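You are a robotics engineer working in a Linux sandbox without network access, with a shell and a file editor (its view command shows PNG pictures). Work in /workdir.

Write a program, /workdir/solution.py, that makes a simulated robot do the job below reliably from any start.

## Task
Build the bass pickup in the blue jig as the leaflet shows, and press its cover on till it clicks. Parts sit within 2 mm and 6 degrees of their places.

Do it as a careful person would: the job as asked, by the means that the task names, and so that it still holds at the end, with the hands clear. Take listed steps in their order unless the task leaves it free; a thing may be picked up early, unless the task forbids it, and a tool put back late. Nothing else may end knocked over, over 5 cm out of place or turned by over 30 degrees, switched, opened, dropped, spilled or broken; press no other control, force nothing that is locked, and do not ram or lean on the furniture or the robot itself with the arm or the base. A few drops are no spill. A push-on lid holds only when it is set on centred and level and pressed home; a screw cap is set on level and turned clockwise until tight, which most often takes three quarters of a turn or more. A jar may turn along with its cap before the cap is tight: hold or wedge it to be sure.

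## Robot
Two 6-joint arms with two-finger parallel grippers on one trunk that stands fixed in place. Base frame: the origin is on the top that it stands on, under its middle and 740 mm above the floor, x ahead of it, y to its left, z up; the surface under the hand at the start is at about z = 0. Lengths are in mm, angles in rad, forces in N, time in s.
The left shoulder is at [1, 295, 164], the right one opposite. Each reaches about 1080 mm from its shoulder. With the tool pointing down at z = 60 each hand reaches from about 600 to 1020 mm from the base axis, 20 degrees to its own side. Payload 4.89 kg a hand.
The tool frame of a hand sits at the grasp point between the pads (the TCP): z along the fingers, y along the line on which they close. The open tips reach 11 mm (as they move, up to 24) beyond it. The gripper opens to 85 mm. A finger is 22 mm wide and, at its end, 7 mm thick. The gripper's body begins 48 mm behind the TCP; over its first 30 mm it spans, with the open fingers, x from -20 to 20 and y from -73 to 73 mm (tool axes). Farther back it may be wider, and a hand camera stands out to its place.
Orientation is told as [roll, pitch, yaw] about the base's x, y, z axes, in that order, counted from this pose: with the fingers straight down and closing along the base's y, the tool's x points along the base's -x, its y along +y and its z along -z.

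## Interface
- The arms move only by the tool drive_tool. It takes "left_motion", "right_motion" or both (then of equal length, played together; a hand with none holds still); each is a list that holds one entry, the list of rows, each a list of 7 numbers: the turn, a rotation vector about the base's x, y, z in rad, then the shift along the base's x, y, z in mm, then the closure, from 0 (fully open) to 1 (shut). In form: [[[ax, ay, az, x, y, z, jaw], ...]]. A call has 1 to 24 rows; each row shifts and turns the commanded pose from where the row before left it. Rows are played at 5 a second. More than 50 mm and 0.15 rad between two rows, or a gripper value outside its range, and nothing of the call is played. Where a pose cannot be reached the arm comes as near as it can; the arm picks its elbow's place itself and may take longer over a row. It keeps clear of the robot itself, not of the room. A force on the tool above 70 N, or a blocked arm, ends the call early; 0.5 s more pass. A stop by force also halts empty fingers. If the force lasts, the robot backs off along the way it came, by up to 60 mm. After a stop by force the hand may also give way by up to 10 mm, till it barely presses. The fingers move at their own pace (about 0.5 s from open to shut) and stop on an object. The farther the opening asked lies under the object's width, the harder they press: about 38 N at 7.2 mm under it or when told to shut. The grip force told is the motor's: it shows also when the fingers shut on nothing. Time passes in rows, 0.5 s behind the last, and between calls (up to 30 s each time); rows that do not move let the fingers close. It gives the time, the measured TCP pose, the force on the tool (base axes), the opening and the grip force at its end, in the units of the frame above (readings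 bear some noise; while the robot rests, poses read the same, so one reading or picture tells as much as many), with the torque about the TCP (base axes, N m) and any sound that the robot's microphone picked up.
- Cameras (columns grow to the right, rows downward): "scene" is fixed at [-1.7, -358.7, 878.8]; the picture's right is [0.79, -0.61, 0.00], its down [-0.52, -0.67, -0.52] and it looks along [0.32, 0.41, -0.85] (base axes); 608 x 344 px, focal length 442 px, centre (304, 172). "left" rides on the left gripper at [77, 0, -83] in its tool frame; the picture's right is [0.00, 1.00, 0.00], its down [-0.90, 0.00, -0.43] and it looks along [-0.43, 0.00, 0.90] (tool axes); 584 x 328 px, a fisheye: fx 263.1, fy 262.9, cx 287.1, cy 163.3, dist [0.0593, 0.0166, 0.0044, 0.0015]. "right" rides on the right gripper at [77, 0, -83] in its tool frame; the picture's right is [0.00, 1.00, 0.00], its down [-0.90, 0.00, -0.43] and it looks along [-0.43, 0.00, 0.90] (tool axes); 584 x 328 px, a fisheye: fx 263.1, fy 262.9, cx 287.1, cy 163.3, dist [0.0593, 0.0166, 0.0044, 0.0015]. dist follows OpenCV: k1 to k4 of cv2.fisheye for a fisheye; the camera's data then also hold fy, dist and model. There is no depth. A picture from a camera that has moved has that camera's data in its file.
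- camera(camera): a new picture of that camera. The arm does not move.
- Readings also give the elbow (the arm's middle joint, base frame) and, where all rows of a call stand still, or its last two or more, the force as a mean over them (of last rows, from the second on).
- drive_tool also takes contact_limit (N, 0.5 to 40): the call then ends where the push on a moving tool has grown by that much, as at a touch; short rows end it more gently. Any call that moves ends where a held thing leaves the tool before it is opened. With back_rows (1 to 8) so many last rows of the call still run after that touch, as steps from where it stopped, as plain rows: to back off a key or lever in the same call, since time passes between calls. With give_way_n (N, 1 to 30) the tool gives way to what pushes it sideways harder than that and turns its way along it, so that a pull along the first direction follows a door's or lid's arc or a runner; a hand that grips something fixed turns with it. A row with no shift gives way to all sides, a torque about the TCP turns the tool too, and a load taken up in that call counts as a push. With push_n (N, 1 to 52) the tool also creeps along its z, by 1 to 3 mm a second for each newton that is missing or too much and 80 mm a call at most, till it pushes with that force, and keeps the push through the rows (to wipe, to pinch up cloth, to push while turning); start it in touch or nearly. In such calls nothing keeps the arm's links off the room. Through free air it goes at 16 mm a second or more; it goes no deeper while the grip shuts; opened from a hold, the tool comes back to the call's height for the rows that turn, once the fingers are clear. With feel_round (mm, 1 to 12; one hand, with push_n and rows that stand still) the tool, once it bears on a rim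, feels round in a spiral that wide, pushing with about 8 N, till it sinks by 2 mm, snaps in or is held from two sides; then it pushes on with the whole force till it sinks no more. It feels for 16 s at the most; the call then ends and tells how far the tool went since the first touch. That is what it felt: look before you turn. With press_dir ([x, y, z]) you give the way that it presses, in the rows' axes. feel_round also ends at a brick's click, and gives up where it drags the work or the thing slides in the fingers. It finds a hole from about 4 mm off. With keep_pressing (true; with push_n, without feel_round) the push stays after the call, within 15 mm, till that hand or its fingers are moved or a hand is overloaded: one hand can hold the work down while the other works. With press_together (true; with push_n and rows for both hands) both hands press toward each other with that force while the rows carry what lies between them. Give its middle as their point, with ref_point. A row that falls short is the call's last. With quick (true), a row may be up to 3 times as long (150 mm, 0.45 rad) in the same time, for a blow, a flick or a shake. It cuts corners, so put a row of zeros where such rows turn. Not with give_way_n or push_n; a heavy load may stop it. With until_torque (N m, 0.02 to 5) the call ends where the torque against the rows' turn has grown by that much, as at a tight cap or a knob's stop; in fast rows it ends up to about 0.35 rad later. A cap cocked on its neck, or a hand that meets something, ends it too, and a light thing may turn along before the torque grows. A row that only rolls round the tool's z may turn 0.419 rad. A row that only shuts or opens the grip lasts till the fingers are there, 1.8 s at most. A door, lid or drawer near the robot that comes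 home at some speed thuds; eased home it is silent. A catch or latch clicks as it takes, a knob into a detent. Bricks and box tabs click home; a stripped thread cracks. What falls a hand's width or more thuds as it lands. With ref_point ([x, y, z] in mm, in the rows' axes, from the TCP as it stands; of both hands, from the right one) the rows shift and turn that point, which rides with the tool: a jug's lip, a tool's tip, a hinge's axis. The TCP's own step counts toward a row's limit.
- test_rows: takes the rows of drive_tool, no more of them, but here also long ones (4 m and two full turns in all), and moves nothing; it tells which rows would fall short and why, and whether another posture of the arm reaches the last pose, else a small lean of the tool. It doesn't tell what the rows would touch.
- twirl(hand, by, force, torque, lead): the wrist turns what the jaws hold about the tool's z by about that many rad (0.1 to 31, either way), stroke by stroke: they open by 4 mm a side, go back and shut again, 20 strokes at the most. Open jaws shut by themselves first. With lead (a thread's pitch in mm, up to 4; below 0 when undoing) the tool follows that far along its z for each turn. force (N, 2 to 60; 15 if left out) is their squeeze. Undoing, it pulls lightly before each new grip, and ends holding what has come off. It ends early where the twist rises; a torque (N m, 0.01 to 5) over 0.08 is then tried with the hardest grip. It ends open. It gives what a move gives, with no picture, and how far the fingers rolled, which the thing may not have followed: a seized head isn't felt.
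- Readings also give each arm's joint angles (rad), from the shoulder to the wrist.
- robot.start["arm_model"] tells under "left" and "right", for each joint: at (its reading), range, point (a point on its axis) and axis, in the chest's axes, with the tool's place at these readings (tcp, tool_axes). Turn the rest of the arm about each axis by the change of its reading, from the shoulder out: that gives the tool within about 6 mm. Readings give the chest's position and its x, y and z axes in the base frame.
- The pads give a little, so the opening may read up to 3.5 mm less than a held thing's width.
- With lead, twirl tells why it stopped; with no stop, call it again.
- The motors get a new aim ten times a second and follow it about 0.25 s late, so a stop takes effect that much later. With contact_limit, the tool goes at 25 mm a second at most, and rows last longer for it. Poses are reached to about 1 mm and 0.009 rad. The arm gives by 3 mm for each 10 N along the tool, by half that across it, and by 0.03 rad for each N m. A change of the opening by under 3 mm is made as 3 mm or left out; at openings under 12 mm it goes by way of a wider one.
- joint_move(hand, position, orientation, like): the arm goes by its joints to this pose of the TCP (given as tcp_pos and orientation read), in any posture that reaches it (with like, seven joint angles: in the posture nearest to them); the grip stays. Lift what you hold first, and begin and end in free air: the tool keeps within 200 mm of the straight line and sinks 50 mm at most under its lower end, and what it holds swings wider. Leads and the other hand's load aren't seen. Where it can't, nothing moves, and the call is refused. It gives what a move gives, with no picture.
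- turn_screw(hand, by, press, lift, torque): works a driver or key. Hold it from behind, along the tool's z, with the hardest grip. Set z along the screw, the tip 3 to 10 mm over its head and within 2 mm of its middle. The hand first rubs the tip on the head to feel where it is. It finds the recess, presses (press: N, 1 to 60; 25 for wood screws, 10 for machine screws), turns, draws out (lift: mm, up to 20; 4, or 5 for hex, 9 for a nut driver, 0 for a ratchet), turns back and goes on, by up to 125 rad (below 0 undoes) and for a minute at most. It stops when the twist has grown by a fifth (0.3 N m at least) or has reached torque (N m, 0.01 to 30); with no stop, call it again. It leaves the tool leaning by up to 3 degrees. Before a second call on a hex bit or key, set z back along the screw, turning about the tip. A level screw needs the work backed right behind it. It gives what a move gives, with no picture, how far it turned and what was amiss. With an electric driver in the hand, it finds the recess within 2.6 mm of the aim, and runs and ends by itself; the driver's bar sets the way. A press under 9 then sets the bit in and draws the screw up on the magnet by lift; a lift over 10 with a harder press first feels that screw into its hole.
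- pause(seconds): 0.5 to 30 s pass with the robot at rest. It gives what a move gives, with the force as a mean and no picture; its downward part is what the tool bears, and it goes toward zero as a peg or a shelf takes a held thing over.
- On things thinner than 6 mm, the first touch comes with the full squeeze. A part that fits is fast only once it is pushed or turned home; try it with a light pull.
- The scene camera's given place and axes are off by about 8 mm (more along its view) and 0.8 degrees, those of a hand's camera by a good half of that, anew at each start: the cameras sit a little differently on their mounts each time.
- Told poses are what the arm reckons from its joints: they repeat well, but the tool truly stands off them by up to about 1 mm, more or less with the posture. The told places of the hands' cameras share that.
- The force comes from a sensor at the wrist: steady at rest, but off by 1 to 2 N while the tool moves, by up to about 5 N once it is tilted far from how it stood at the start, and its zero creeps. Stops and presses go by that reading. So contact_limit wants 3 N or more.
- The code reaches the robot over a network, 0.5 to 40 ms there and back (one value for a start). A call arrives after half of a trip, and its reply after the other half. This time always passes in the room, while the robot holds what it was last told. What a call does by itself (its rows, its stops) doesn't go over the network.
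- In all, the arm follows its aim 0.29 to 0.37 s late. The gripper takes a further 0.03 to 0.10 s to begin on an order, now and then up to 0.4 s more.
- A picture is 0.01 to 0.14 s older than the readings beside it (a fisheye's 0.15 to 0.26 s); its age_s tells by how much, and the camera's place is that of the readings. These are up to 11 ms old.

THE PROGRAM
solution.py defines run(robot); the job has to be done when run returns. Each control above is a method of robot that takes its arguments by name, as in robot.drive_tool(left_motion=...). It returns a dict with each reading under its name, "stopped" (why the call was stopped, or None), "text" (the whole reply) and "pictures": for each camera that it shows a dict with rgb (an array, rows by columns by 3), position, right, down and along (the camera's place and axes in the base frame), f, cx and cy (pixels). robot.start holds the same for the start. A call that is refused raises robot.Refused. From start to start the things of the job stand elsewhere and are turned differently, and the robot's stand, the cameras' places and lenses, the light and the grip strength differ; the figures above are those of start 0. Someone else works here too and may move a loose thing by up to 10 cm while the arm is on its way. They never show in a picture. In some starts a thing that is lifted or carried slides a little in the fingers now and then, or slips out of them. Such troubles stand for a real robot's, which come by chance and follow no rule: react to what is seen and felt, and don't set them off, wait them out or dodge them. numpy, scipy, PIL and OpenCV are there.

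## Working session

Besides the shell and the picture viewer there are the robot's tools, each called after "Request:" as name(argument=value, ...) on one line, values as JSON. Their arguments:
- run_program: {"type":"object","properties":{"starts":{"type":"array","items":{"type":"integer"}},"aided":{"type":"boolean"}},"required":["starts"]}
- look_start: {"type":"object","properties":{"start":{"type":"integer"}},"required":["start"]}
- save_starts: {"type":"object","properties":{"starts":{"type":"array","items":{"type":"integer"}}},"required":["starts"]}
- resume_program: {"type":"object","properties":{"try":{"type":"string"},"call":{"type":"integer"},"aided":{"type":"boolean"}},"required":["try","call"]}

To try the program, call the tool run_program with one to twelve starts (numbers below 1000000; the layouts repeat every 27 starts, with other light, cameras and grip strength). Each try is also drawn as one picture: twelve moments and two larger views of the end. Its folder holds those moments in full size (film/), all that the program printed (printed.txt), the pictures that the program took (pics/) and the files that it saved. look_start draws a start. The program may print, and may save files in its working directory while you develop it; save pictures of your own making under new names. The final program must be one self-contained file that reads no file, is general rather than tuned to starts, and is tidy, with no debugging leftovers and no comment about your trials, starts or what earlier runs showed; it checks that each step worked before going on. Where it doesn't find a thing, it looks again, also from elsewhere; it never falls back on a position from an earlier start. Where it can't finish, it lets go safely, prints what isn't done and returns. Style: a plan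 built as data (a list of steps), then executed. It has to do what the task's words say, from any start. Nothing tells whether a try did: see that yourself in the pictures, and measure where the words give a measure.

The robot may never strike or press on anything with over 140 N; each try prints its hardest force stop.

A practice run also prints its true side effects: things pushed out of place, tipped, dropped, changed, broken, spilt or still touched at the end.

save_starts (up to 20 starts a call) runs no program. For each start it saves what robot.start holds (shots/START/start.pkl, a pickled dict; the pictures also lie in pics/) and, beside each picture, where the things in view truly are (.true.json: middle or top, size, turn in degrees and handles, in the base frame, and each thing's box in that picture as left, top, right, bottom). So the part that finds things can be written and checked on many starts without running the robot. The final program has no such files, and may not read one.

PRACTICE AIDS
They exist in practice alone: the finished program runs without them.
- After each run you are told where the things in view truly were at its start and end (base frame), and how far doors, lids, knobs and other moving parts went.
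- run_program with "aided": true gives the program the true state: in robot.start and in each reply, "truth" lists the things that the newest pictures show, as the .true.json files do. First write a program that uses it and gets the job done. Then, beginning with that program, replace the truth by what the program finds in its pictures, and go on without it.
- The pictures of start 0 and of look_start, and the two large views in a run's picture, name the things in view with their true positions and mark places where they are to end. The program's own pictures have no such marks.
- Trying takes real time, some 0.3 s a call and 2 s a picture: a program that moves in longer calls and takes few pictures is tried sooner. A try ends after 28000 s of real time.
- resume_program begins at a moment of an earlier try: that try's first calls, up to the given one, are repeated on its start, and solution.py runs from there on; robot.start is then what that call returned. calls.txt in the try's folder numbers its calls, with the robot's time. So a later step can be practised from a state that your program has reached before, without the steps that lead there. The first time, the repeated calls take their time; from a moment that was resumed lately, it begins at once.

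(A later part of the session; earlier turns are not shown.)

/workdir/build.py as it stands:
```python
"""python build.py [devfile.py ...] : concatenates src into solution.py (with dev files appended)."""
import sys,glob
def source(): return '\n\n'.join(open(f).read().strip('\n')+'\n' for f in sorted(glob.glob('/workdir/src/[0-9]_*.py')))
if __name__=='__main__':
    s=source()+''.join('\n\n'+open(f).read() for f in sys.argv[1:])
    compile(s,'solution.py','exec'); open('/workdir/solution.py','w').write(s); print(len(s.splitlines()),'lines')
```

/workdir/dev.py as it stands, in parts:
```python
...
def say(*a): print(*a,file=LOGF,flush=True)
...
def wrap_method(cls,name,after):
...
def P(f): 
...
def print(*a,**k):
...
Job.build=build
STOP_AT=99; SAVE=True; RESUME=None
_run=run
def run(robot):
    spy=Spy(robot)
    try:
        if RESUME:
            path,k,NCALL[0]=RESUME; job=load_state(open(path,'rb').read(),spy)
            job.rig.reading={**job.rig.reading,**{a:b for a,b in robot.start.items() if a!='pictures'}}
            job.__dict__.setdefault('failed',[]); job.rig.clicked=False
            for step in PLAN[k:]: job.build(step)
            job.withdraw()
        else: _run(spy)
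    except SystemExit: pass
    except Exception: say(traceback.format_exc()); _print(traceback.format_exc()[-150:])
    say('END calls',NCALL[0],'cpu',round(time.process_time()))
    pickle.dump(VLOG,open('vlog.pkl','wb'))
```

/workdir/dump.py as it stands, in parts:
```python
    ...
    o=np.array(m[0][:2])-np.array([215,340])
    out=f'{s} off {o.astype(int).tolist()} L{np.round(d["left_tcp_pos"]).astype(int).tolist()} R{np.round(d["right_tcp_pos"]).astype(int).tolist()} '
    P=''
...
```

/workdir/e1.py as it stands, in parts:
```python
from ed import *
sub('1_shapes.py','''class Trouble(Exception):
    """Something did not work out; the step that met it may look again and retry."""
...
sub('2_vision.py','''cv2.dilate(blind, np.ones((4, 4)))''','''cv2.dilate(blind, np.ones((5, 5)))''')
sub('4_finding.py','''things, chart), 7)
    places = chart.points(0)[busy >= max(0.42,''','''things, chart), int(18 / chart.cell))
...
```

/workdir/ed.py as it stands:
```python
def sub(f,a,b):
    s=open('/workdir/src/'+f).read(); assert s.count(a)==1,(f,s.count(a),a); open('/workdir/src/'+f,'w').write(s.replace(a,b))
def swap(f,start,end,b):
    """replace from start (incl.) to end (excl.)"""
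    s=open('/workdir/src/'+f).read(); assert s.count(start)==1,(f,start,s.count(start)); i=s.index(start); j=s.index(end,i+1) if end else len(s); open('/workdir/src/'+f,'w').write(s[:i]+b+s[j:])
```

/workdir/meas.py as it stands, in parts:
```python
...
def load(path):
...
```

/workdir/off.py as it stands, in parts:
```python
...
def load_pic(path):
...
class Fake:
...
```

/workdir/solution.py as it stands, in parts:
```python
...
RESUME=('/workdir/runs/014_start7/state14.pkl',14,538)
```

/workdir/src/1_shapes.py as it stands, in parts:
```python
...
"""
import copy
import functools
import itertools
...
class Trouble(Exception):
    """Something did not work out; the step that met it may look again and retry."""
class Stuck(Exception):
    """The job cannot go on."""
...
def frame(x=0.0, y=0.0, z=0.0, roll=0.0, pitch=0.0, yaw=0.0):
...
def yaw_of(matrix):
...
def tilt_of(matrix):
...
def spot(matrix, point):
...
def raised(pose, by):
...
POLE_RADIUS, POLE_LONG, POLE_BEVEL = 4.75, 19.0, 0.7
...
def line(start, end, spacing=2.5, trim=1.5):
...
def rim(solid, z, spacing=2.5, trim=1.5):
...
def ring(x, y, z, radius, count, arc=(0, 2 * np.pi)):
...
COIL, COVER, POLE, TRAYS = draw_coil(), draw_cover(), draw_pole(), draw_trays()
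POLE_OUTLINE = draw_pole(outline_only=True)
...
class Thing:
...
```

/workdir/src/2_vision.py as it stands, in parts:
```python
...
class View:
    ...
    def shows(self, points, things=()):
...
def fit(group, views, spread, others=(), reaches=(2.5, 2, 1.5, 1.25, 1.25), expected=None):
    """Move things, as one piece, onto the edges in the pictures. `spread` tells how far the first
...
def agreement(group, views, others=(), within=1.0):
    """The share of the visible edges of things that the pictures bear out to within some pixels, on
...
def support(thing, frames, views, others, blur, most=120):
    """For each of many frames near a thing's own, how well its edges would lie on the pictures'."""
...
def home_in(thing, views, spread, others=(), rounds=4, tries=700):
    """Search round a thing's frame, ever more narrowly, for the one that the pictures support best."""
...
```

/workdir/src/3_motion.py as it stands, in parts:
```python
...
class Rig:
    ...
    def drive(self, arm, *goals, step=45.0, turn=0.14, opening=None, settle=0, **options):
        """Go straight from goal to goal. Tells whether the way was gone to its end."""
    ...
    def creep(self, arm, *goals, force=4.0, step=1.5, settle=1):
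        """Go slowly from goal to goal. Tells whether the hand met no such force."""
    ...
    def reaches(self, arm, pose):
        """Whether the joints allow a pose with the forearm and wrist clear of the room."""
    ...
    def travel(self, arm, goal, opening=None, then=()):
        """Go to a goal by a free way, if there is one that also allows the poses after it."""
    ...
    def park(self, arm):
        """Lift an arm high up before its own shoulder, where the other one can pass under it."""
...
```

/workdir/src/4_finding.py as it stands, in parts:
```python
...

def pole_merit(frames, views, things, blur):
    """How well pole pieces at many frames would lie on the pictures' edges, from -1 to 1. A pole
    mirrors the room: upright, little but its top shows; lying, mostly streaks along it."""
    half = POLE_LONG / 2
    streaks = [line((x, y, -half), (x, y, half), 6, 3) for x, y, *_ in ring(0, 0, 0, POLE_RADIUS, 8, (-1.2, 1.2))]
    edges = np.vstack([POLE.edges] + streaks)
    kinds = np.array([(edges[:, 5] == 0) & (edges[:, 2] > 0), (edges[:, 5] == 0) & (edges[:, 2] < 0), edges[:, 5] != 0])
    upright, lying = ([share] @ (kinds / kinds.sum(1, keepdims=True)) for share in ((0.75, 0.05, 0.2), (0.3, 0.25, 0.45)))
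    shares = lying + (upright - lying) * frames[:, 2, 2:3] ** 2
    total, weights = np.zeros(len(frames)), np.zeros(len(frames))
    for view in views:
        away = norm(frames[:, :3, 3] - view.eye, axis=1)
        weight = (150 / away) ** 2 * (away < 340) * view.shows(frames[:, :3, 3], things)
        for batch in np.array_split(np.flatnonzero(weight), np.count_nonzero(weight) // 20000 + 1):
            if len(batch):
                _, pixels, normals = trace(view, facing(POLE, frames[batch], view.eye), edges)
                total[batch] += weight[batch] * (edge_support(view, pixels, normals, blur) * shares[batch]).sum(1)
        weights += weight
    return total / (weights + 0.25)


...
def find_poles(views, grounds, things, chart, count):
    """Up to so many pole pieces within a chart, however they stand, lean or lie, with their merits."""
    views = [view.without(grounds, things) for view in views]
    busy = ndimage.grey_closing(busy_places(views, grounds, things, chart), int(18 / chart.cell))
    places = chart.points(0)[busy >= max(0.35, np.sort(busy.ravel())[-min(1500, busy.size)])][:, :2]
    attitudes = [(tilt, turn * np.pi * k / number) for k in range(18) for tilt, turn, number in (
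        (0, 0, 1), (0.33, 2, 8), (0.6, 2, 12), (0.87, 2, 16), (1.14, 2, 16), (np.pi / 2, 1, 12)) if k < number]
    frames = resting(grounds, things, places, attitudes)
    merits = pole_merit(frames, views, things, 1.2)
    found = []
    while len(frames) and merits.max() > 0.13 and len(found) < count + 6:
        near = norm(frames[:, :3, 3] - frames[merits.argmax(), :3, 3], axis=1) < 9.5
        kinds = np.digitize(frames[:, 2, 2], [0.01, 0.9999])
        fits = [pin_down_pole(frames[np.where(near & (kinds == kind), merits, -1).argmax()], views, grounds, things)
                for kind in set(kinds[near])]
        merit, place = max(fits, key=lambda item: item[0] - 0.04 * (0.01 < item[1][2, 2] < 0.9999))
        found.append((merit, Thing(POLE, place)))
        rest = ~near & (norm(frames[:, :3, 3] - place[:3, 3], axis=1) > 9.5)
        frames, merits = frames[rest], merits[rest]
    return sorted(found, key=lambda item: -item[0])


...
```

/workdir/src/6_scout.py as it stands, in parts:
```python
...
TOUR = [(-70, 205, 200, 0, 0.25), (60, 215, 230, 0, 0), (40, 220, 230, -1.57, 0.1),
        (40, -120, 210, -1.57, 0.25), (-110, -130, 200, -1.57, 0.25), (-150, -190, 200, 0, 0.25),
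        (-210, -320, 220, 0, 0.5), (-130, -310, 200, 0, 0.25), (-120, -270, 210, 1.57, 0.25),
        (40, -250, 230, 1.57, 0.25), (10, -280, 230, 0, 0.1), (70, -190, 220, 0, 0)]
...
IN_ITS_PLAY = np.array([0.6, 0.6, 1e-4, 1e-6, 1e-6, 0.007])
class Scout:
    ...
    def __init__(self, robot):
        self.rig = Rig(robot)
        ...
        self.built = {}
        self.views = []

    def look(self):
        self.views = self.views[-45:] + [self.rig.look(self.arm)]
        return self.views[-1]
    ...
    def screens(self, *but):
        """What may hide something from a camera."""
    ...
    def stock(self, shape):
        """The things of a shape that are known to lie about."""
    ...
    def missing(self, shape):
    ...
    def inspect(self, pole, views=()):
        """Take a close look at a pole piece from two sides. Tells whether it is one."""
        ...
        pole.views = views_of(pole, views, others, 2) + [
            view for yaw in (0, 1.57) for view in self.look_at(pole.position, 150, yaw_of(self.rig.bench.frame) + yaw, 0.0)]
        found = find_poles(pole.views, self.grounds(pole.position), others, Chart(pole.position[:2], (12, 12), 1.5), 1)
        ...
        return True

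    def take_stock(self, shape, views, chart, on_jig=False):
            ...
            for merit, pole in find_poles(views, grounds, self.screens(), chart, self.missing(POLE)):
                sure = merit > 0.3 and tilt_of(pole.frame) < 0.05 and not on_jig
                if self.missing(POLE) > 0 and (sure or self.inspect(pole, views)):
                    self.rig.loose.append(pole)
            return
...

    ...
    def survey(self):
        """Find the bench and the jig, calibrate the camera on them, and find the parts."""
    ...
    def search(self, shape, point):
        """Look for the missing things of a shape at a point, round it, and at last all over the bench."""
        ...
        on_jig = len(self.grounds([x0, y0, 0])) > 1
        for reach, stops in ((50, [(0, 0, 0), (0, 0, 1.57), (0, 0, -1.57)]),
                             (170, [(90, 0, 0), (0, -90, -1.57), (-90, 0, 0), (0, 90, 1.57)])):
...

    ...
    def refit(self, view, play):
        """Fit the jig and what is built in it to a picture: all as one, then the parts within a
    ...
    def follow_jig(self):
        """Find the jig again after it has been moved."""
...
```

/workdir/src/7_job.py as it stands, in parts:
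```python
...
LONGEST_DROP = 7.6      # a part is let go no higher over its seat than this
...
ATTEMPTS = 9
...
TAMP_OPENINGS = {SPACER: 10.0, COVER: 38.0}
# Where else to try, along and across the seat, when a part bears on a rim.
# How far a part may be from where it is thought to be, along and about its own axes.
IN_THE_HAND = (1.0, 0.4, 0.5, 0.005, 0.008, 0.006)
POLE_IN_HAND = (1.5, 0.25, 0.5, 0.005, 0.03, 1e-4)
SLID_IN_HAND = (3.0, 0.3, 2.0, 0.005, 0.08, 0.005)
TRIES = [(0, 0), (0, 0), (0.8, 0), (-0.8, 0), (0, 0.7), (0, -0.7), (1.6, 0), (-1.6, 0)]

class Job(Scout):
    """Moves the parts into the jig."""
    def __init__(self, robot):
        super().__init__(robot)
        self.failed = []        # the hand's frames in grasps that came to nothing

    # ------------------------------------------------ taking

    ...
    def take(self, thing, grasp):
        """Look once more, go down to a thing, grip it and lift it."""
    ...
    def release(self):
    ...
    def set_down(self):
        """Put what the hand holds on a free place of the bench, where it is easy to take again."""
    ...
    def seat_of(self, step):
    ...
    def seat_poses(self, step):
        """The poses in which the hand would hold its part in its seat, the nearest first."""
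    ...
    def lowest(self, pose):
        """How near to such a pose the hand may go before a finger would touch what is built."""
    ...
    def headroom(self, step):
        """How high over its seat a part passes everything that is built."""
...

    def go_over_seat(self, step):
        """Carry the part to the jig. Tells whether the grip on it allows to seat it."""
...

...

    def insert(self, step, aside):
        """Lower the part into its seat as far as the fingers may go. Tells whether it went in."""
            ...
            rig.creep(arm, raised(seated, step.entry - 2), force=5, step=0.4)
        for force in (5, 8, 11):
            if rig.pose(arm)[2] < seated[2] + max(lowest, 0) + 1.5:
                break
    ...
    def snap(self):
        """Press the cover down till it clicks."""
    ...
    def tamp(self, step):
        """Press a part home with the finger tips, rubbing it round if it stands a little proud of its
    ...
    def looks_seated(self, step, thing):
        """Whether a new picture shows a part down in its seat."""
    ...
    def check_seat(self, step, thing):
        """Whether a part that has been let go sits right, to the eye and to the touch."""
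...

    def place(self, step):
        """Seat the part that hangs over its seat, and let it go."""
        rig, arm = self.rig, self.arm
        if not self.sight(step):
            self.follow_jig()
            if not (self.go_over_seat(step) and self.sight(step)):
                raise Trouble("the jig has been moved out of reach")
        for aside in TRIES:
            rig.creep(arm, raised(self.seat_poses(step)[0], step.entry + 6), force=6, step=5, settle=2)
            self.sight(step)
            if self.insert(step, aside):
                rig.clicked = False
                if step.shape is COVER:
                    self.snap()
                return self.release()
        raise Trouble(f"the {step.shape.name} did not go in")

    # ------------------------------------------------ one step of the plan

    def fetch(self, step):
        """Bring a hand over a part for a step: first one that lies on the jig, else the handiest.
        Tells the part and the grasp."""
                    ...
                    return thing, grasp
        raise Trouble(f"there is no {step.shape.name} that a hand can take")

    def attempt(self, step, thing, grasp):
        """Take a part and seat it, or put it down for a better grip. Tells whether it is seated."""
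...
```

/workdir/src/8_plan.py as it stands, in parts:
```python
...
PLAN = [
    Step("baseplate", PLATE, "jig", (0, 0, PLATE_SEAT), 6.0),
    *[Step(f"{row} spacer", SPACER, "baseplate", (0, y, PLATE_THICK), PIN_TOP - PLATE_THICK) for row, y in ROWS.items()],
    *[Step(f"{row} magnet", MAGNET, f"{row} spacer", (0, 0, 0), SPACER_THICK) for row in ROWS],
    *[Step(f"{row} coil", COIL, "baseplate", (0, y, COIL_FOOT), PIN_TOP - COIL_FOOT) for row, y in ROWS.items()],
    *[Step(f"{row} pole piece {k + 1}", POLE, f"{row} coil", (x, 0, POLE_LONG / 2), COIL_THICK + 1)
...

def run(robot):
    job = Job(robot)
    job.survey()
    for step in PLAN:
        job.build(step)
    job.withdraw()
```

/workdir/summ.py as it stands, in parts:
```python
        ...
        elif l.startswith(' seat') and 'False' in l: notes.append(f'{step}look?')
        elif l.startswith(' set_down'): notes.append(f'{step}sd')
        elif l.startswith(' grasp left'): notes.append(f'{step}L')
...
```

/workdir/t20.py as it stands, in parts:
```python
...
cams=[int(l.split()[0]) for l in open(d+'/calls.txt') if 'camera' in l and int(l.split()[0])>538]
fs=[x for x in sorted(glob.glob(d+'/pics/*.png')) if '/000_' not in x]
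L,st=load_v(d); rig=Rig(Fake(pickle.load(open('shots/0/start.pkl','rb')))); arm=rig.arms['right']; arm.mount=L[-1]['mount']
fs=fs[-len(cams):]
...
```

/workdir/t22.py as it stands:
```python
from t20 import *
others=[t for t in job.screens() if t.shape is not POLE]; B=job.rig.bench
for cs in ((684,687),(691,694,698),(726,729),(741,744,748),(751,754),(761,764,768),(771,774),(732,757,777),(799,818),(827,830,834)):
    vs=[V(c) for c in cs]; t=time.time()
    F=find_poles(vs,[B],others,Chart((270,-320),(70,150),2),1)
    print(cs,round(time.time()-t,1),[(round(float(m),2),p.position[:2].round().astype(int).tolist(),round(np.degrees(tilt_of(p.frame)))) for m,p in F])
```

```bash
cd /workdir && cat > e2.py <<'E'
from ed import *
swap('4_finding.py','def pole_merit(','    total, weights = np.zeros(len(frames))','''def pole_merit(frames, views, things, blur):
    """How well pole pieces at many frames would lie on the pictures' edges, from -1 to 1. Their top
    rim, lower rim and flanks count, and for those that lie, the streaks of the mirrored room."""
    half = POLE_LONG / 2
    streaks = [line((x, y, -half), (x, y, half), 6, 3) for x, y, *_ in ring(0, 0, 0, POLE_RADIUS, 8, (-1.2, 1.2))]
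    edges = np.vstack([POLE.edges] + streaks)
    rims, flanks = edges[:, 5] == 0, (edges[:, 5] != 0) & (edges[:, 0] == 0)
    kinds = np.array([rims & (edges[:, 2] > 0), rims & (edges[:, 2] < 0), flanks, ~rims & ~flanks])
    upright, lying = np.array([(0.55, 0.13, 0.32, 0), (0.28, 0.22, 0.28, 0.22)]) @ (kinds / kinds.sum(1, keepdims=True))
    shares = lying + (upright - lying) * frames[:, 2, 2:3] ** 2
''')
sub('4_finding.py','merits.max() > 0.13 and','merits.max() > 0.11 and')
E
python e2.py; python t5.py;python t22.py 2>&1 | grep -v Warn
```

```text
7  0.53?t0 0.45[0.8,-0] 0.39[0.6,-1] 0.39[1.1,-0]t90/90 0.37[0.9,-0] 0.37[0.6,-1] 0.36?t90 0.34[0.2,-0]t59/56 0.33[1.3,-0] 0.30[0.5,-0] 0.25?t65 0.23?t90 0.18?t90 0.17?t54 0.15?t0 0.13?t90 9.5
27  0.52[0.6,-0] 0.48?t0 0.46[0.7,-0] 0.38[1.0,-0] 0.38[0.7,-0] 0.34?t0 0.33[0.8,-1] 0.33[0.8,-0] 0.33[0.8,-0] 0.32[0.1,1]t31/31 0.14?t0 0.14?t90 7.9
28  0.50?t0 0.46[0.7,-0] 0.46[0.8,-0] 0.46[0.7,-0] 0.43?t0 0.39[0.8,-1] 0.36[0.3,-1] 0.33[1.5,-0]t90/90 0.32[0.8,-1] 0.25[0.3,-0] 0.16?t90 0.14?t90 0.14?t0 0.13?t90 9.1
31  0.51[0.4,-0] 0.51?t0 0.48[0.2,-0] 0.39?t90 0.34[0.4,-0] 0.34[0.5,-0] 0.34[1.0,-0] 0.32[0.3,-1] 0.31[0.5,-0]t90/90 0.25[1.5,-0] 0.20?t64 0.18?t27 0.17?t90 0.15?t90 0.13?t90 9.3
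39  0.49[0.7,-0] 0.44?t0 0.44[0.6,-0] 0.40?t0 0.39[0.4,-0] 0.34[0.7,-0] 0.32[1.0,1]t42/47 0.29[2.5,-0]t90/90 0.28[0.5,-0] 0.25[0.2,-1] 0.16?t37 0.14?t90 8.8
41  0.56[0.5,-1] 0.52[0.5,-0] 0.50[0.2,-0] 0.43[1.0,-0] 0.41[0.4,-0] 0.38[1.8,-0]t90/90 0.35?t0 0.34[0.3,0]t17/16 0.22[0.1,-0] 0.19?t90 0.17?t0 0.14?t0 0.13?t90 8.4
44  0.54[0.5,-0] 0.48?t0 0.45[0.5,-0] 0.42[0.8,-0] 0.40[0.8,-0] 0.38[0.3,-0] 0.38[0.2,-1] 0.35?t0 0.33[0.1,-0]t90/90 0.32[0.4,-0] 0.20?t0 0.18?t0 0.16?t90 0.15?t0 0.14?t90 0.13?t0 9.6
46  0.55[0.6,-0] 0.48[1.4,-0] 0.43[0.5,-1] 0.41[1.0,-0] 0.39[0.9,1]t19/20 0.37?t0 0.36?t90 0.35[0.6,-1] 0.31[0.4,-0] 0.29[1.3,-0] 0.16?t0 0.15?t90 0.15?t90 0.14?t90 8.9
47  0.53?t0 0.50[1.1,-0] 0.47[0.5,-0] 0.44[0.8,-0] 0.44?t0 0.38[0.3,-1] 0.37[0.6,-0] 0.35[0.6,-0] 0.30[0.5,-0] 0.28[1.3,-0] 0.16?t0 0.14?t90 7.8
50  0.49[0.4,-0] 0.49?t0 0.48[0.8,-0] 0.45[0.4,-0] 0.41[0.3,-1] 0.33?t0 0.32[0.2,-0]t59/54 0.30[1.0,-0] 0.26[0.7,-0] 0.22[0.5,-0] 0.17?t90 0.15?t0 8.1
52  0.52[1.1,-0] 0.46[0.9,-0] 0.45?t0 0.40?t0 0.35[0.9,-1] 0.35[2.7,-0]t90/90 0.35[0.9,-0] 0.33[0.5,-1] 0.32[1.2,-0] 0.32[0.9,-1] 0.22?t0 0.13?t90 9.2
(684, 687) 0.4 [(0.41, [238, -195], 90)]
(691, 694, 698) 0.6 [(0.37, [241, -195], 90)]
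(726, 729) 0.5 [(0.37, [241, -197], 90), (0.16, [240, -207], 0)]
(741, 744, 748) 0.7 [(0.36, [240, -196], 90), (0.19, [241, -205], 0)]
(751, 754) 0.5 [(0.3, [240, -198], 90)]
(761, 764, 768) 0.6 [(0.35, [240, -197], 90), (0.16, [241, -208], 0)]
(771, 774) 0.4 [(0.22, [240, -198], 90)]
(732, 757, 777) 2.8 [(0.32, [240, -196], 90), (0.28, [335, -341], 0), (0.24, [323, -286], 0), (0.22, [337, -274], 0), (0.22, [330, -298], 0), (0.21, [324, -277], 0), (0.19, [325, -328], 0)]
(799, 818) 1.1 [(0.21, [337, -432], 0), (0.21, [241, -222], 0), (0.19, [338, -365], 0), (0.18, [239, -197], 90), (0.17, [330, -368], 0), (0.17, [337, -447], 90), (0.16, [322, -420], 0)]
(827, 830, 834) 0.5 [(0.22, [242, -199], 90)]
```

```bash
cd /workdir && cat > e3.py <<'E'
from ed import *
sub('6_scout.py','''        self.views = []

''','''        self.views = []
        self.mishaps = []       # places at which a part could not be taken

''')
sub('6_scout.py','''150, yaw_of(self.rig.bench.frame) + yaw, 0.0)]''','''150, yaw_of(self.rig.bench.frame) + yaw, -0.1)]''')
sub('6_scout.py','''                sure = merit > 0.3 and tilt_of(pole.frame) < 0.05 and not on_jig
                if self.missing(POLE) > 0 and (sure or self.inspect(pole, views)):
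                    self.rig.loose.append(pole)''','''                doubts = sum(norm(pole.position - place) < 7 for place in self.mishaps)
                sure = merit > 0.3 and tilt_of(pole.frame) < 0.05 and len(views) >= len(TOUR) / 2 and not doubts
                if self.missing(POLE) > 0 and doubts < 3 and (sure or self.inspect(pole, views)):
                    self.rig.loose.append(pole)''')
sub('6_scout.py','''((50, [(0, 0, 0), (0, 0, 1.57), (0, 0, -1.57)]),''','''((50, [(-30, 0, 0), (20, 35, 1.57), (20, -35, -1.57)]),''')

sub('7_job.py','''# Where else to try, along and across the seat, when a part bears on a rim.
# How far''','''# How far''')
sub('7_job.py','''POLE_IN_HAND = (1.5, 0.25, 0.5, 0.005, 0.03, 1e-4)''','''POLE_IN_HAND = (2.0, 0.25, 0.4, 0.005, 0.03, 1e-4)''')
sub('7_job.py','''TRIES = [(0, 0),''','''# Where to try, along and across the seat, as long as a flat part bears on a rim.
TRIES = [(0, 0),''')
sub('7_job.py','''        self.failed = []        # the hand's frames in grasps that came to nothing
''','''        self.failed = []        # the hand's frames in grasps that came to nothing
        self.part = None        # the part at work, until it is known to rest somewhere
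''')
swap('7_job.py','    def go_over_seat(','    def insert(','''    def hover(self, step, seated):
        """Where to stop over the jig before going down to a pose. A pole piece stops over the jig's
        bare margin, against whose blue its outline shows."""
        pose = raised(seated, self.headroom(step) + 22)
        if step.shape is POLE:
            jig, seat = self.built["jig"].frame, self.seat_of(step)[:3, 3]
            ahead, side = np.sign([frame(*seated)[:3, 0] @ jig[:3, 0], spot(inv(jig), seat)[1]])
            pose[:2] += (spot(jig, (-45 * ahead, 41 * side, 0)) - seat)[:2]
        return pose

    def go_over_seat(self, step):
        """Carry the part to the jig. Tells whether the grip on it allows to seat it."""
        rig, arm = self.rig, self.arm
        return any(rig.reaches(arm, pose) and self.lowest(pose) < LONGEST_DROP
                   and rig.travel(arm, self.hover(step, pose), then=[raised(pose, 20), pose])
                   for pose in self.seat_poses(step))

    def gauge_pole(self):
        """Fit the outline of the pole piece in the hand to a new picture, which is returned."""
        arm, view = self.arm, self.look()
        outline = Thing(POLE_OUTLINE, view.hand @ arm.grip)
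        shifts = np.arange(-4, 4.1, 0.25)
        frames = np.array([view.hand @ frame(x=x) @ arm.grip for x in shifts])
        merits = support(outline, frames, [view], [], 0.7) * np.exp(-0.5 * (shifts / 5) ** 2)
        outline.frame = frames[merits.argmax()]
        fit([outline], [view], POLE_IN_HAND, reaches=(1.5, 1.25, 1.25))
        arm.held.frame, arm.grip = outline.frame, inv(view.hand) @ outline.frame
        return view

    def watch_grip(self):
        """Fit the flat part in the hand to a new picture, which is returned. If it seems to have slid,
        it is sought anew with the help of a second picture that has another background."""
        arm, view = self.arm, self.look()
        held = arm.held
        held.frame = view.hand @ arm.grip
        fit([held], [view], IN_THE_HAND, expected=view.hand @ arm.taken)
        arm.grip = inv(view.hand) @ held.frame
        if agreement([held], [view]) > 0.62:
            arm.middle += 0.3 * (arm.grip[1, 3] - arm.middle)
            return view
        self.rig.drive(arm, arm.aim + [9, 9, 18, 0, 0, 0], settle=2)
        earlier, view = copy.copy(view), self.look()
        earlier.told, earlier.fingers = view.told, view.fingers
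        held.frame = view.hand @ arm.grip
        slid = Thing(held.shape, held.frame)
        home_in(slid, [earlier, view], SLID_IN_HAND, rounds=5)
        fit([slid], [earlier, view], SLID_IN_HAND, expected=held.frame)
        self.slide = (agreement([held], [earlier, view]), agreement([slid], [earlier, view]), inv(view.hand) @ slid.frame)
        if agreement([slid], [earlier, view]) > agreement([held], [earlier, view]) + 0.15:
            held.frame = slid.frame
            arm.grip = arm.taken = inv(view.hand) @ slid.frame
        return view

    def sight(self, step, view):
        """Fit the jig and the host of a step's part to a picture. Tells whether the jig is still there."""
        if not self.refit(view, 0.4):
            return False
        if step.host != "jig":
            fit([self.built[step.host]], [view], 0.3 * IN_ITS_PLAY, self.screens())
        return True

''')
sub('7_job.py','''        for force in (5, 8, 11):
''','''        if step.shape is POLE and rig.pose(arm)[2] > seated[2] + step.entry - 1.6:
            rig.drive(arm, arm.aim, settle=2, push_n=7, feel_round=3.5, press_dir=[0, 0, -1])
        for force in (5, 8, 11):
''')
swap('7_job.py','    def place(','    # ------------------------------------------------ one step','''    def place(self, step):
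        """Seat the part that hangs over the jig, and let it go."""
        rig, arm, is_pole = self.rig, self.arm, step.shape is POLE
        watch = self.gauge_pole if is_pole else self.watch_grip
        if not self.sight(step, watch()):
            self.follow_jig()
            if not (self.go_over_seat(step) and self.sight(step, watch())):
                raise Trouble("the jig has been moved out of reach")
        if is_pole:
            rig.drive(arm, raised(self.seat_poses(step)[0], self.headroom(step) + 14), step=15)
        for aside in TRIES[:1] if is_pole else TRIES:
            rig.creep(arm, raised(self.seat_poses(step)[0], step.entry + 6), force=6, step=5, settle=2)
            self.sight(step, self.look() if is_pole else watch())
            if self.insert(step, aside):
                rig.clicked = False
                if step.shape is COVER:
                    self.snap()
                return self.release()
        raise Trouble(f"the {step.shape.name} did not go in")

''')
sub('7_job.py','''        raise Trouble(f"there is no {step.shape.name} that a hand can take")''','''        raise Stuck(f"there is no {step.shape.name} that a hand can take")''')
swap('7_job.py','    def attempt(',None,'''    def attempt(self, step):
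        """Take a part and seat it, or put it down for a better grip. Tells whether it is seated."""
        thing, grasp = self.fetch(step)
        self.part = thing
        self.take(thing, grasp)
        if not (grasp.direct and self.go_over_seat(step)):
            self.set_down()
            if thing.shape is POLE and tilt_of(thing.frame) > 0.05 and not self.inspect(thing):
                raise Trouble("the pole piece has rolled away")
            self.part = None
            return False
        self.place(step)
        if not self.check_seat(step, thing):
            raise Trouble(f"the {step.shape.name} is not in its seat")
        return True

    def recover(self, step):
        """After a mishap, put the part down or find where it is. Tells whether that is in its seat."""
        rig, arm, thing = self.rig, self.arm, self.part
        point = thing.position
        rig.drive(arm, raised(arm.aim, 25), step=10)
        if arm.held:
            self.set_down()
            self.part = None
            return False
        if norm(point[:2] - self.seat_of(step)[:2, 3]) < 20 and self.tamp(step):
            if self.looks_seated(step, thing) or step.shape is POLE:
                return True
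        self.part = None
        self.mishaps.append(point)
        rig.loose.remove(thing)
        self.search(thing.shape, point)
        return False

    def build(self, step):
        """Fetch a part, put it in its seat and check it there; after a mishap, try again."""
        for _ in range(ATTEMPTS):
            try:
                if (self.part and self.recover(step)) or self.attempt(step):
                    self.built[step.name], self.part = self.part, None
                    return
            except Trouble as trouble:
                print(f"{step.name}: {trouble}")
        raise Stuck(f"the {step.name} could not be fitted")

    def withdraw(self):
        """Put down whatever is still held and take the hand clear of the work."""
        rig, arm = self.rig, self.arm
        if arm.held:
            with contextlib.suppress(Trouble):
                rig.drive(arm, raised(arm.aim, 25), step=10)
                self.set_down()
        with contextlib.suppress(Trouble):
            rig.park(arm)
''')
sub('1_shapes.py','import copy\n','import contextlib\nimport copy\n')
swap('8_plan.py','def run(robot):',None,'''def run(robot):
    job = Job(robot)
    try:
        job.survey()
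        for step in PLAN:
            job.build(step)
    except (Trouble, Stuck, robot.Refused) as reason:
        print(f"Stopped: {reason}")
    finally:
        undone = [step.name for step in PLAN if step.name not in job.built]
        print("Not done: " + ", ".join(undone) if undone else "The pickup is built and its cover is on.")
        job.withdraw()
''')
E
python e3.py && grep -n "push_n" src/*
```

```text
src/3_motion.py:151:            if stopped or "out of reach" in self.reading["text"] or "push_n" in options:
src/7_job.py:218:            rig.drive(arm, arm.aim, settle=2, push_n=7, feel_round=3.5, press_dir=[0, 0, -1])
src/7_job.py:243:                rig.drive(arm, *(arm.aim + circle), arm.aim, step=0.7, push_n=4)
```

```bash
cd /workdir && python - <<'E'
s=open('dev.py').read()
s=s.replace("STOP_AT=99; SAVE=True; RESUME=None","""STOP_AT=99; SAVE=True; RESUME=None; ASIDE={}; DROP={}
wrap_method(Job,'gauge_pole',lambda job,r: say(' gauge shift',P(job.arm.grip)-P(job.arm.taken)))
_insert=Job.insert
def insert(job,step,aside):
    k=PLAN.index(step)
    if k in ASIDE: aside=ASIDE.pop(k); say(' INJECT aside',aside)
    return _insert(job,step,aside)
Job.insert=insert""")
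s=s.replace("job.__dict__.setdefault('failed',[]);","job.__dict__.setdefault('failed',[]); job.__dict__.setdefault('mishaps',[]); job.part=None;")
open('dev.py','w').write(s)
s=open('summ.py').read()
s=s.replace("        elif l.startswith(' set_down')","        elif l.startswith(' gauge') and abs(float(l.split('[')[1].split()[0]))>1: notes.append(f'{step}g'+l.split('[')[1].split()[0])\n        elif 'fe=3.5' in l: notes.append(f'{step}feel')\n        elif l.startswith(' INJECT'): notes.append(f'{step}INJ')\n        elif l.startswith(' set_down')")
open('summ.py','w').write(s)
E
cat > t29.py <<'E'
from t20 import *
st=pickle.load(open('shots/0/start.pkl','rb'))
class F2(Fake):
    def camera(s,camera):
        p=load_pic(fs[cams.index(650)]); H=frame(*s.rd['right_tcp_pos'],*s.rd['right_orientation'])@job.arm.camera
        p.update(position=H[:3,3],right=H[:3,0],down=H[:3,1],along=H[:3,2]); return {'pictures':{camera:p}}
    def drive_tool(s,**k):
        r=Fake.drive_tool(s,**k); r['right_width']=max(r['right_width'],9.0); s.rd['right_width']=r['right_width']
        print('  drive',np.round(r['right_tcp_pos'],1),{a:b for a,b in k.items() if 'motion' not in a}); return r
job.mishaps=[];job.part=None
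fk=F2(st); fk.rd.update({k:v for k,v in job.rig.reading.items()}); job.rig.robot=fk
step=PLAN[15]; p=job.stock(POLE)[0]; p.frame=frame(239,-195,9.5)
job.confirm=lambda t:True; job.refit=lambda v,p:True
print(job.attempt(step), P(job.seat_of(step)), P(job.built['jig'].frame))
E
python t29.py 2>&1 | grep -v Warn | tail -40
```

```text
  drive [ 238.9 -195.2   83.4] {}
  drive [ 239.  -195.3   63.4] {}
  drive [ 239.  -195.3   45.4] {'contact_limit': 5}
  drive [ 239.1 -195.3   38.4] {'contact_limit': 4.0}
  drive [ 239.1 -195.3   38.4] {}
  drive [ 239.1 -195.3   46.4] {}
  drive [ 239.1 -195.3   78.4] {}
  drive [ 325.7 -146.4  115.6] {}
  drive [ 364.7 -155.1  107.6] {}
  drive [ 364.7 -155.1   94. ] {'contact_limit': 6}
  drive [ 364.7 -155.1   92. ] {}
  drive [ 364.7 -155.1   90.5] {'contact_limit': 4.0}
  drive [ 364.7 -155.1   86. ] {'contact_limit': 5}
  drive [ 364.7 -155.1   73.6] {'contact_limit': 5}
  drive [ 364.7 -155.1   73.6] {}
  drive [ 364.6 -155.2   85.6] {}
  drive [ 364.6 -155.2  103.6] {}
  drive [ 364.6 -155.2  123.6] {}
  drive [ 365.  -154.8  123.6] {}
  drive [ 365.  -154.8   89.6] {'contact_limit': 5}
  drive [ 365.  -154.8   75.6] {'contact_limit': 10}
  drive [ 365.  -154.8  101.6] {}
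Traceback (most recent call last):
  File "/workdir/t29.py", line 14, in <module>
    print(job.attempt(step), P(job.seat_of(step)), P(job.built['jig'].frame))
          ~~~~~~~~~~~^^^^^^
  File "<string>", line 1773, in attempt
off.Trouble: the pole piece is not in its seat
```

```bash
cd /workdir && printf 'STOP_AT=99\nASIDE={8:(2.0,0.0),13:(-1.5,1.8)}\n' > cfg.py && python build.py dev.py cfg.py
```

```text
1978 lines
```

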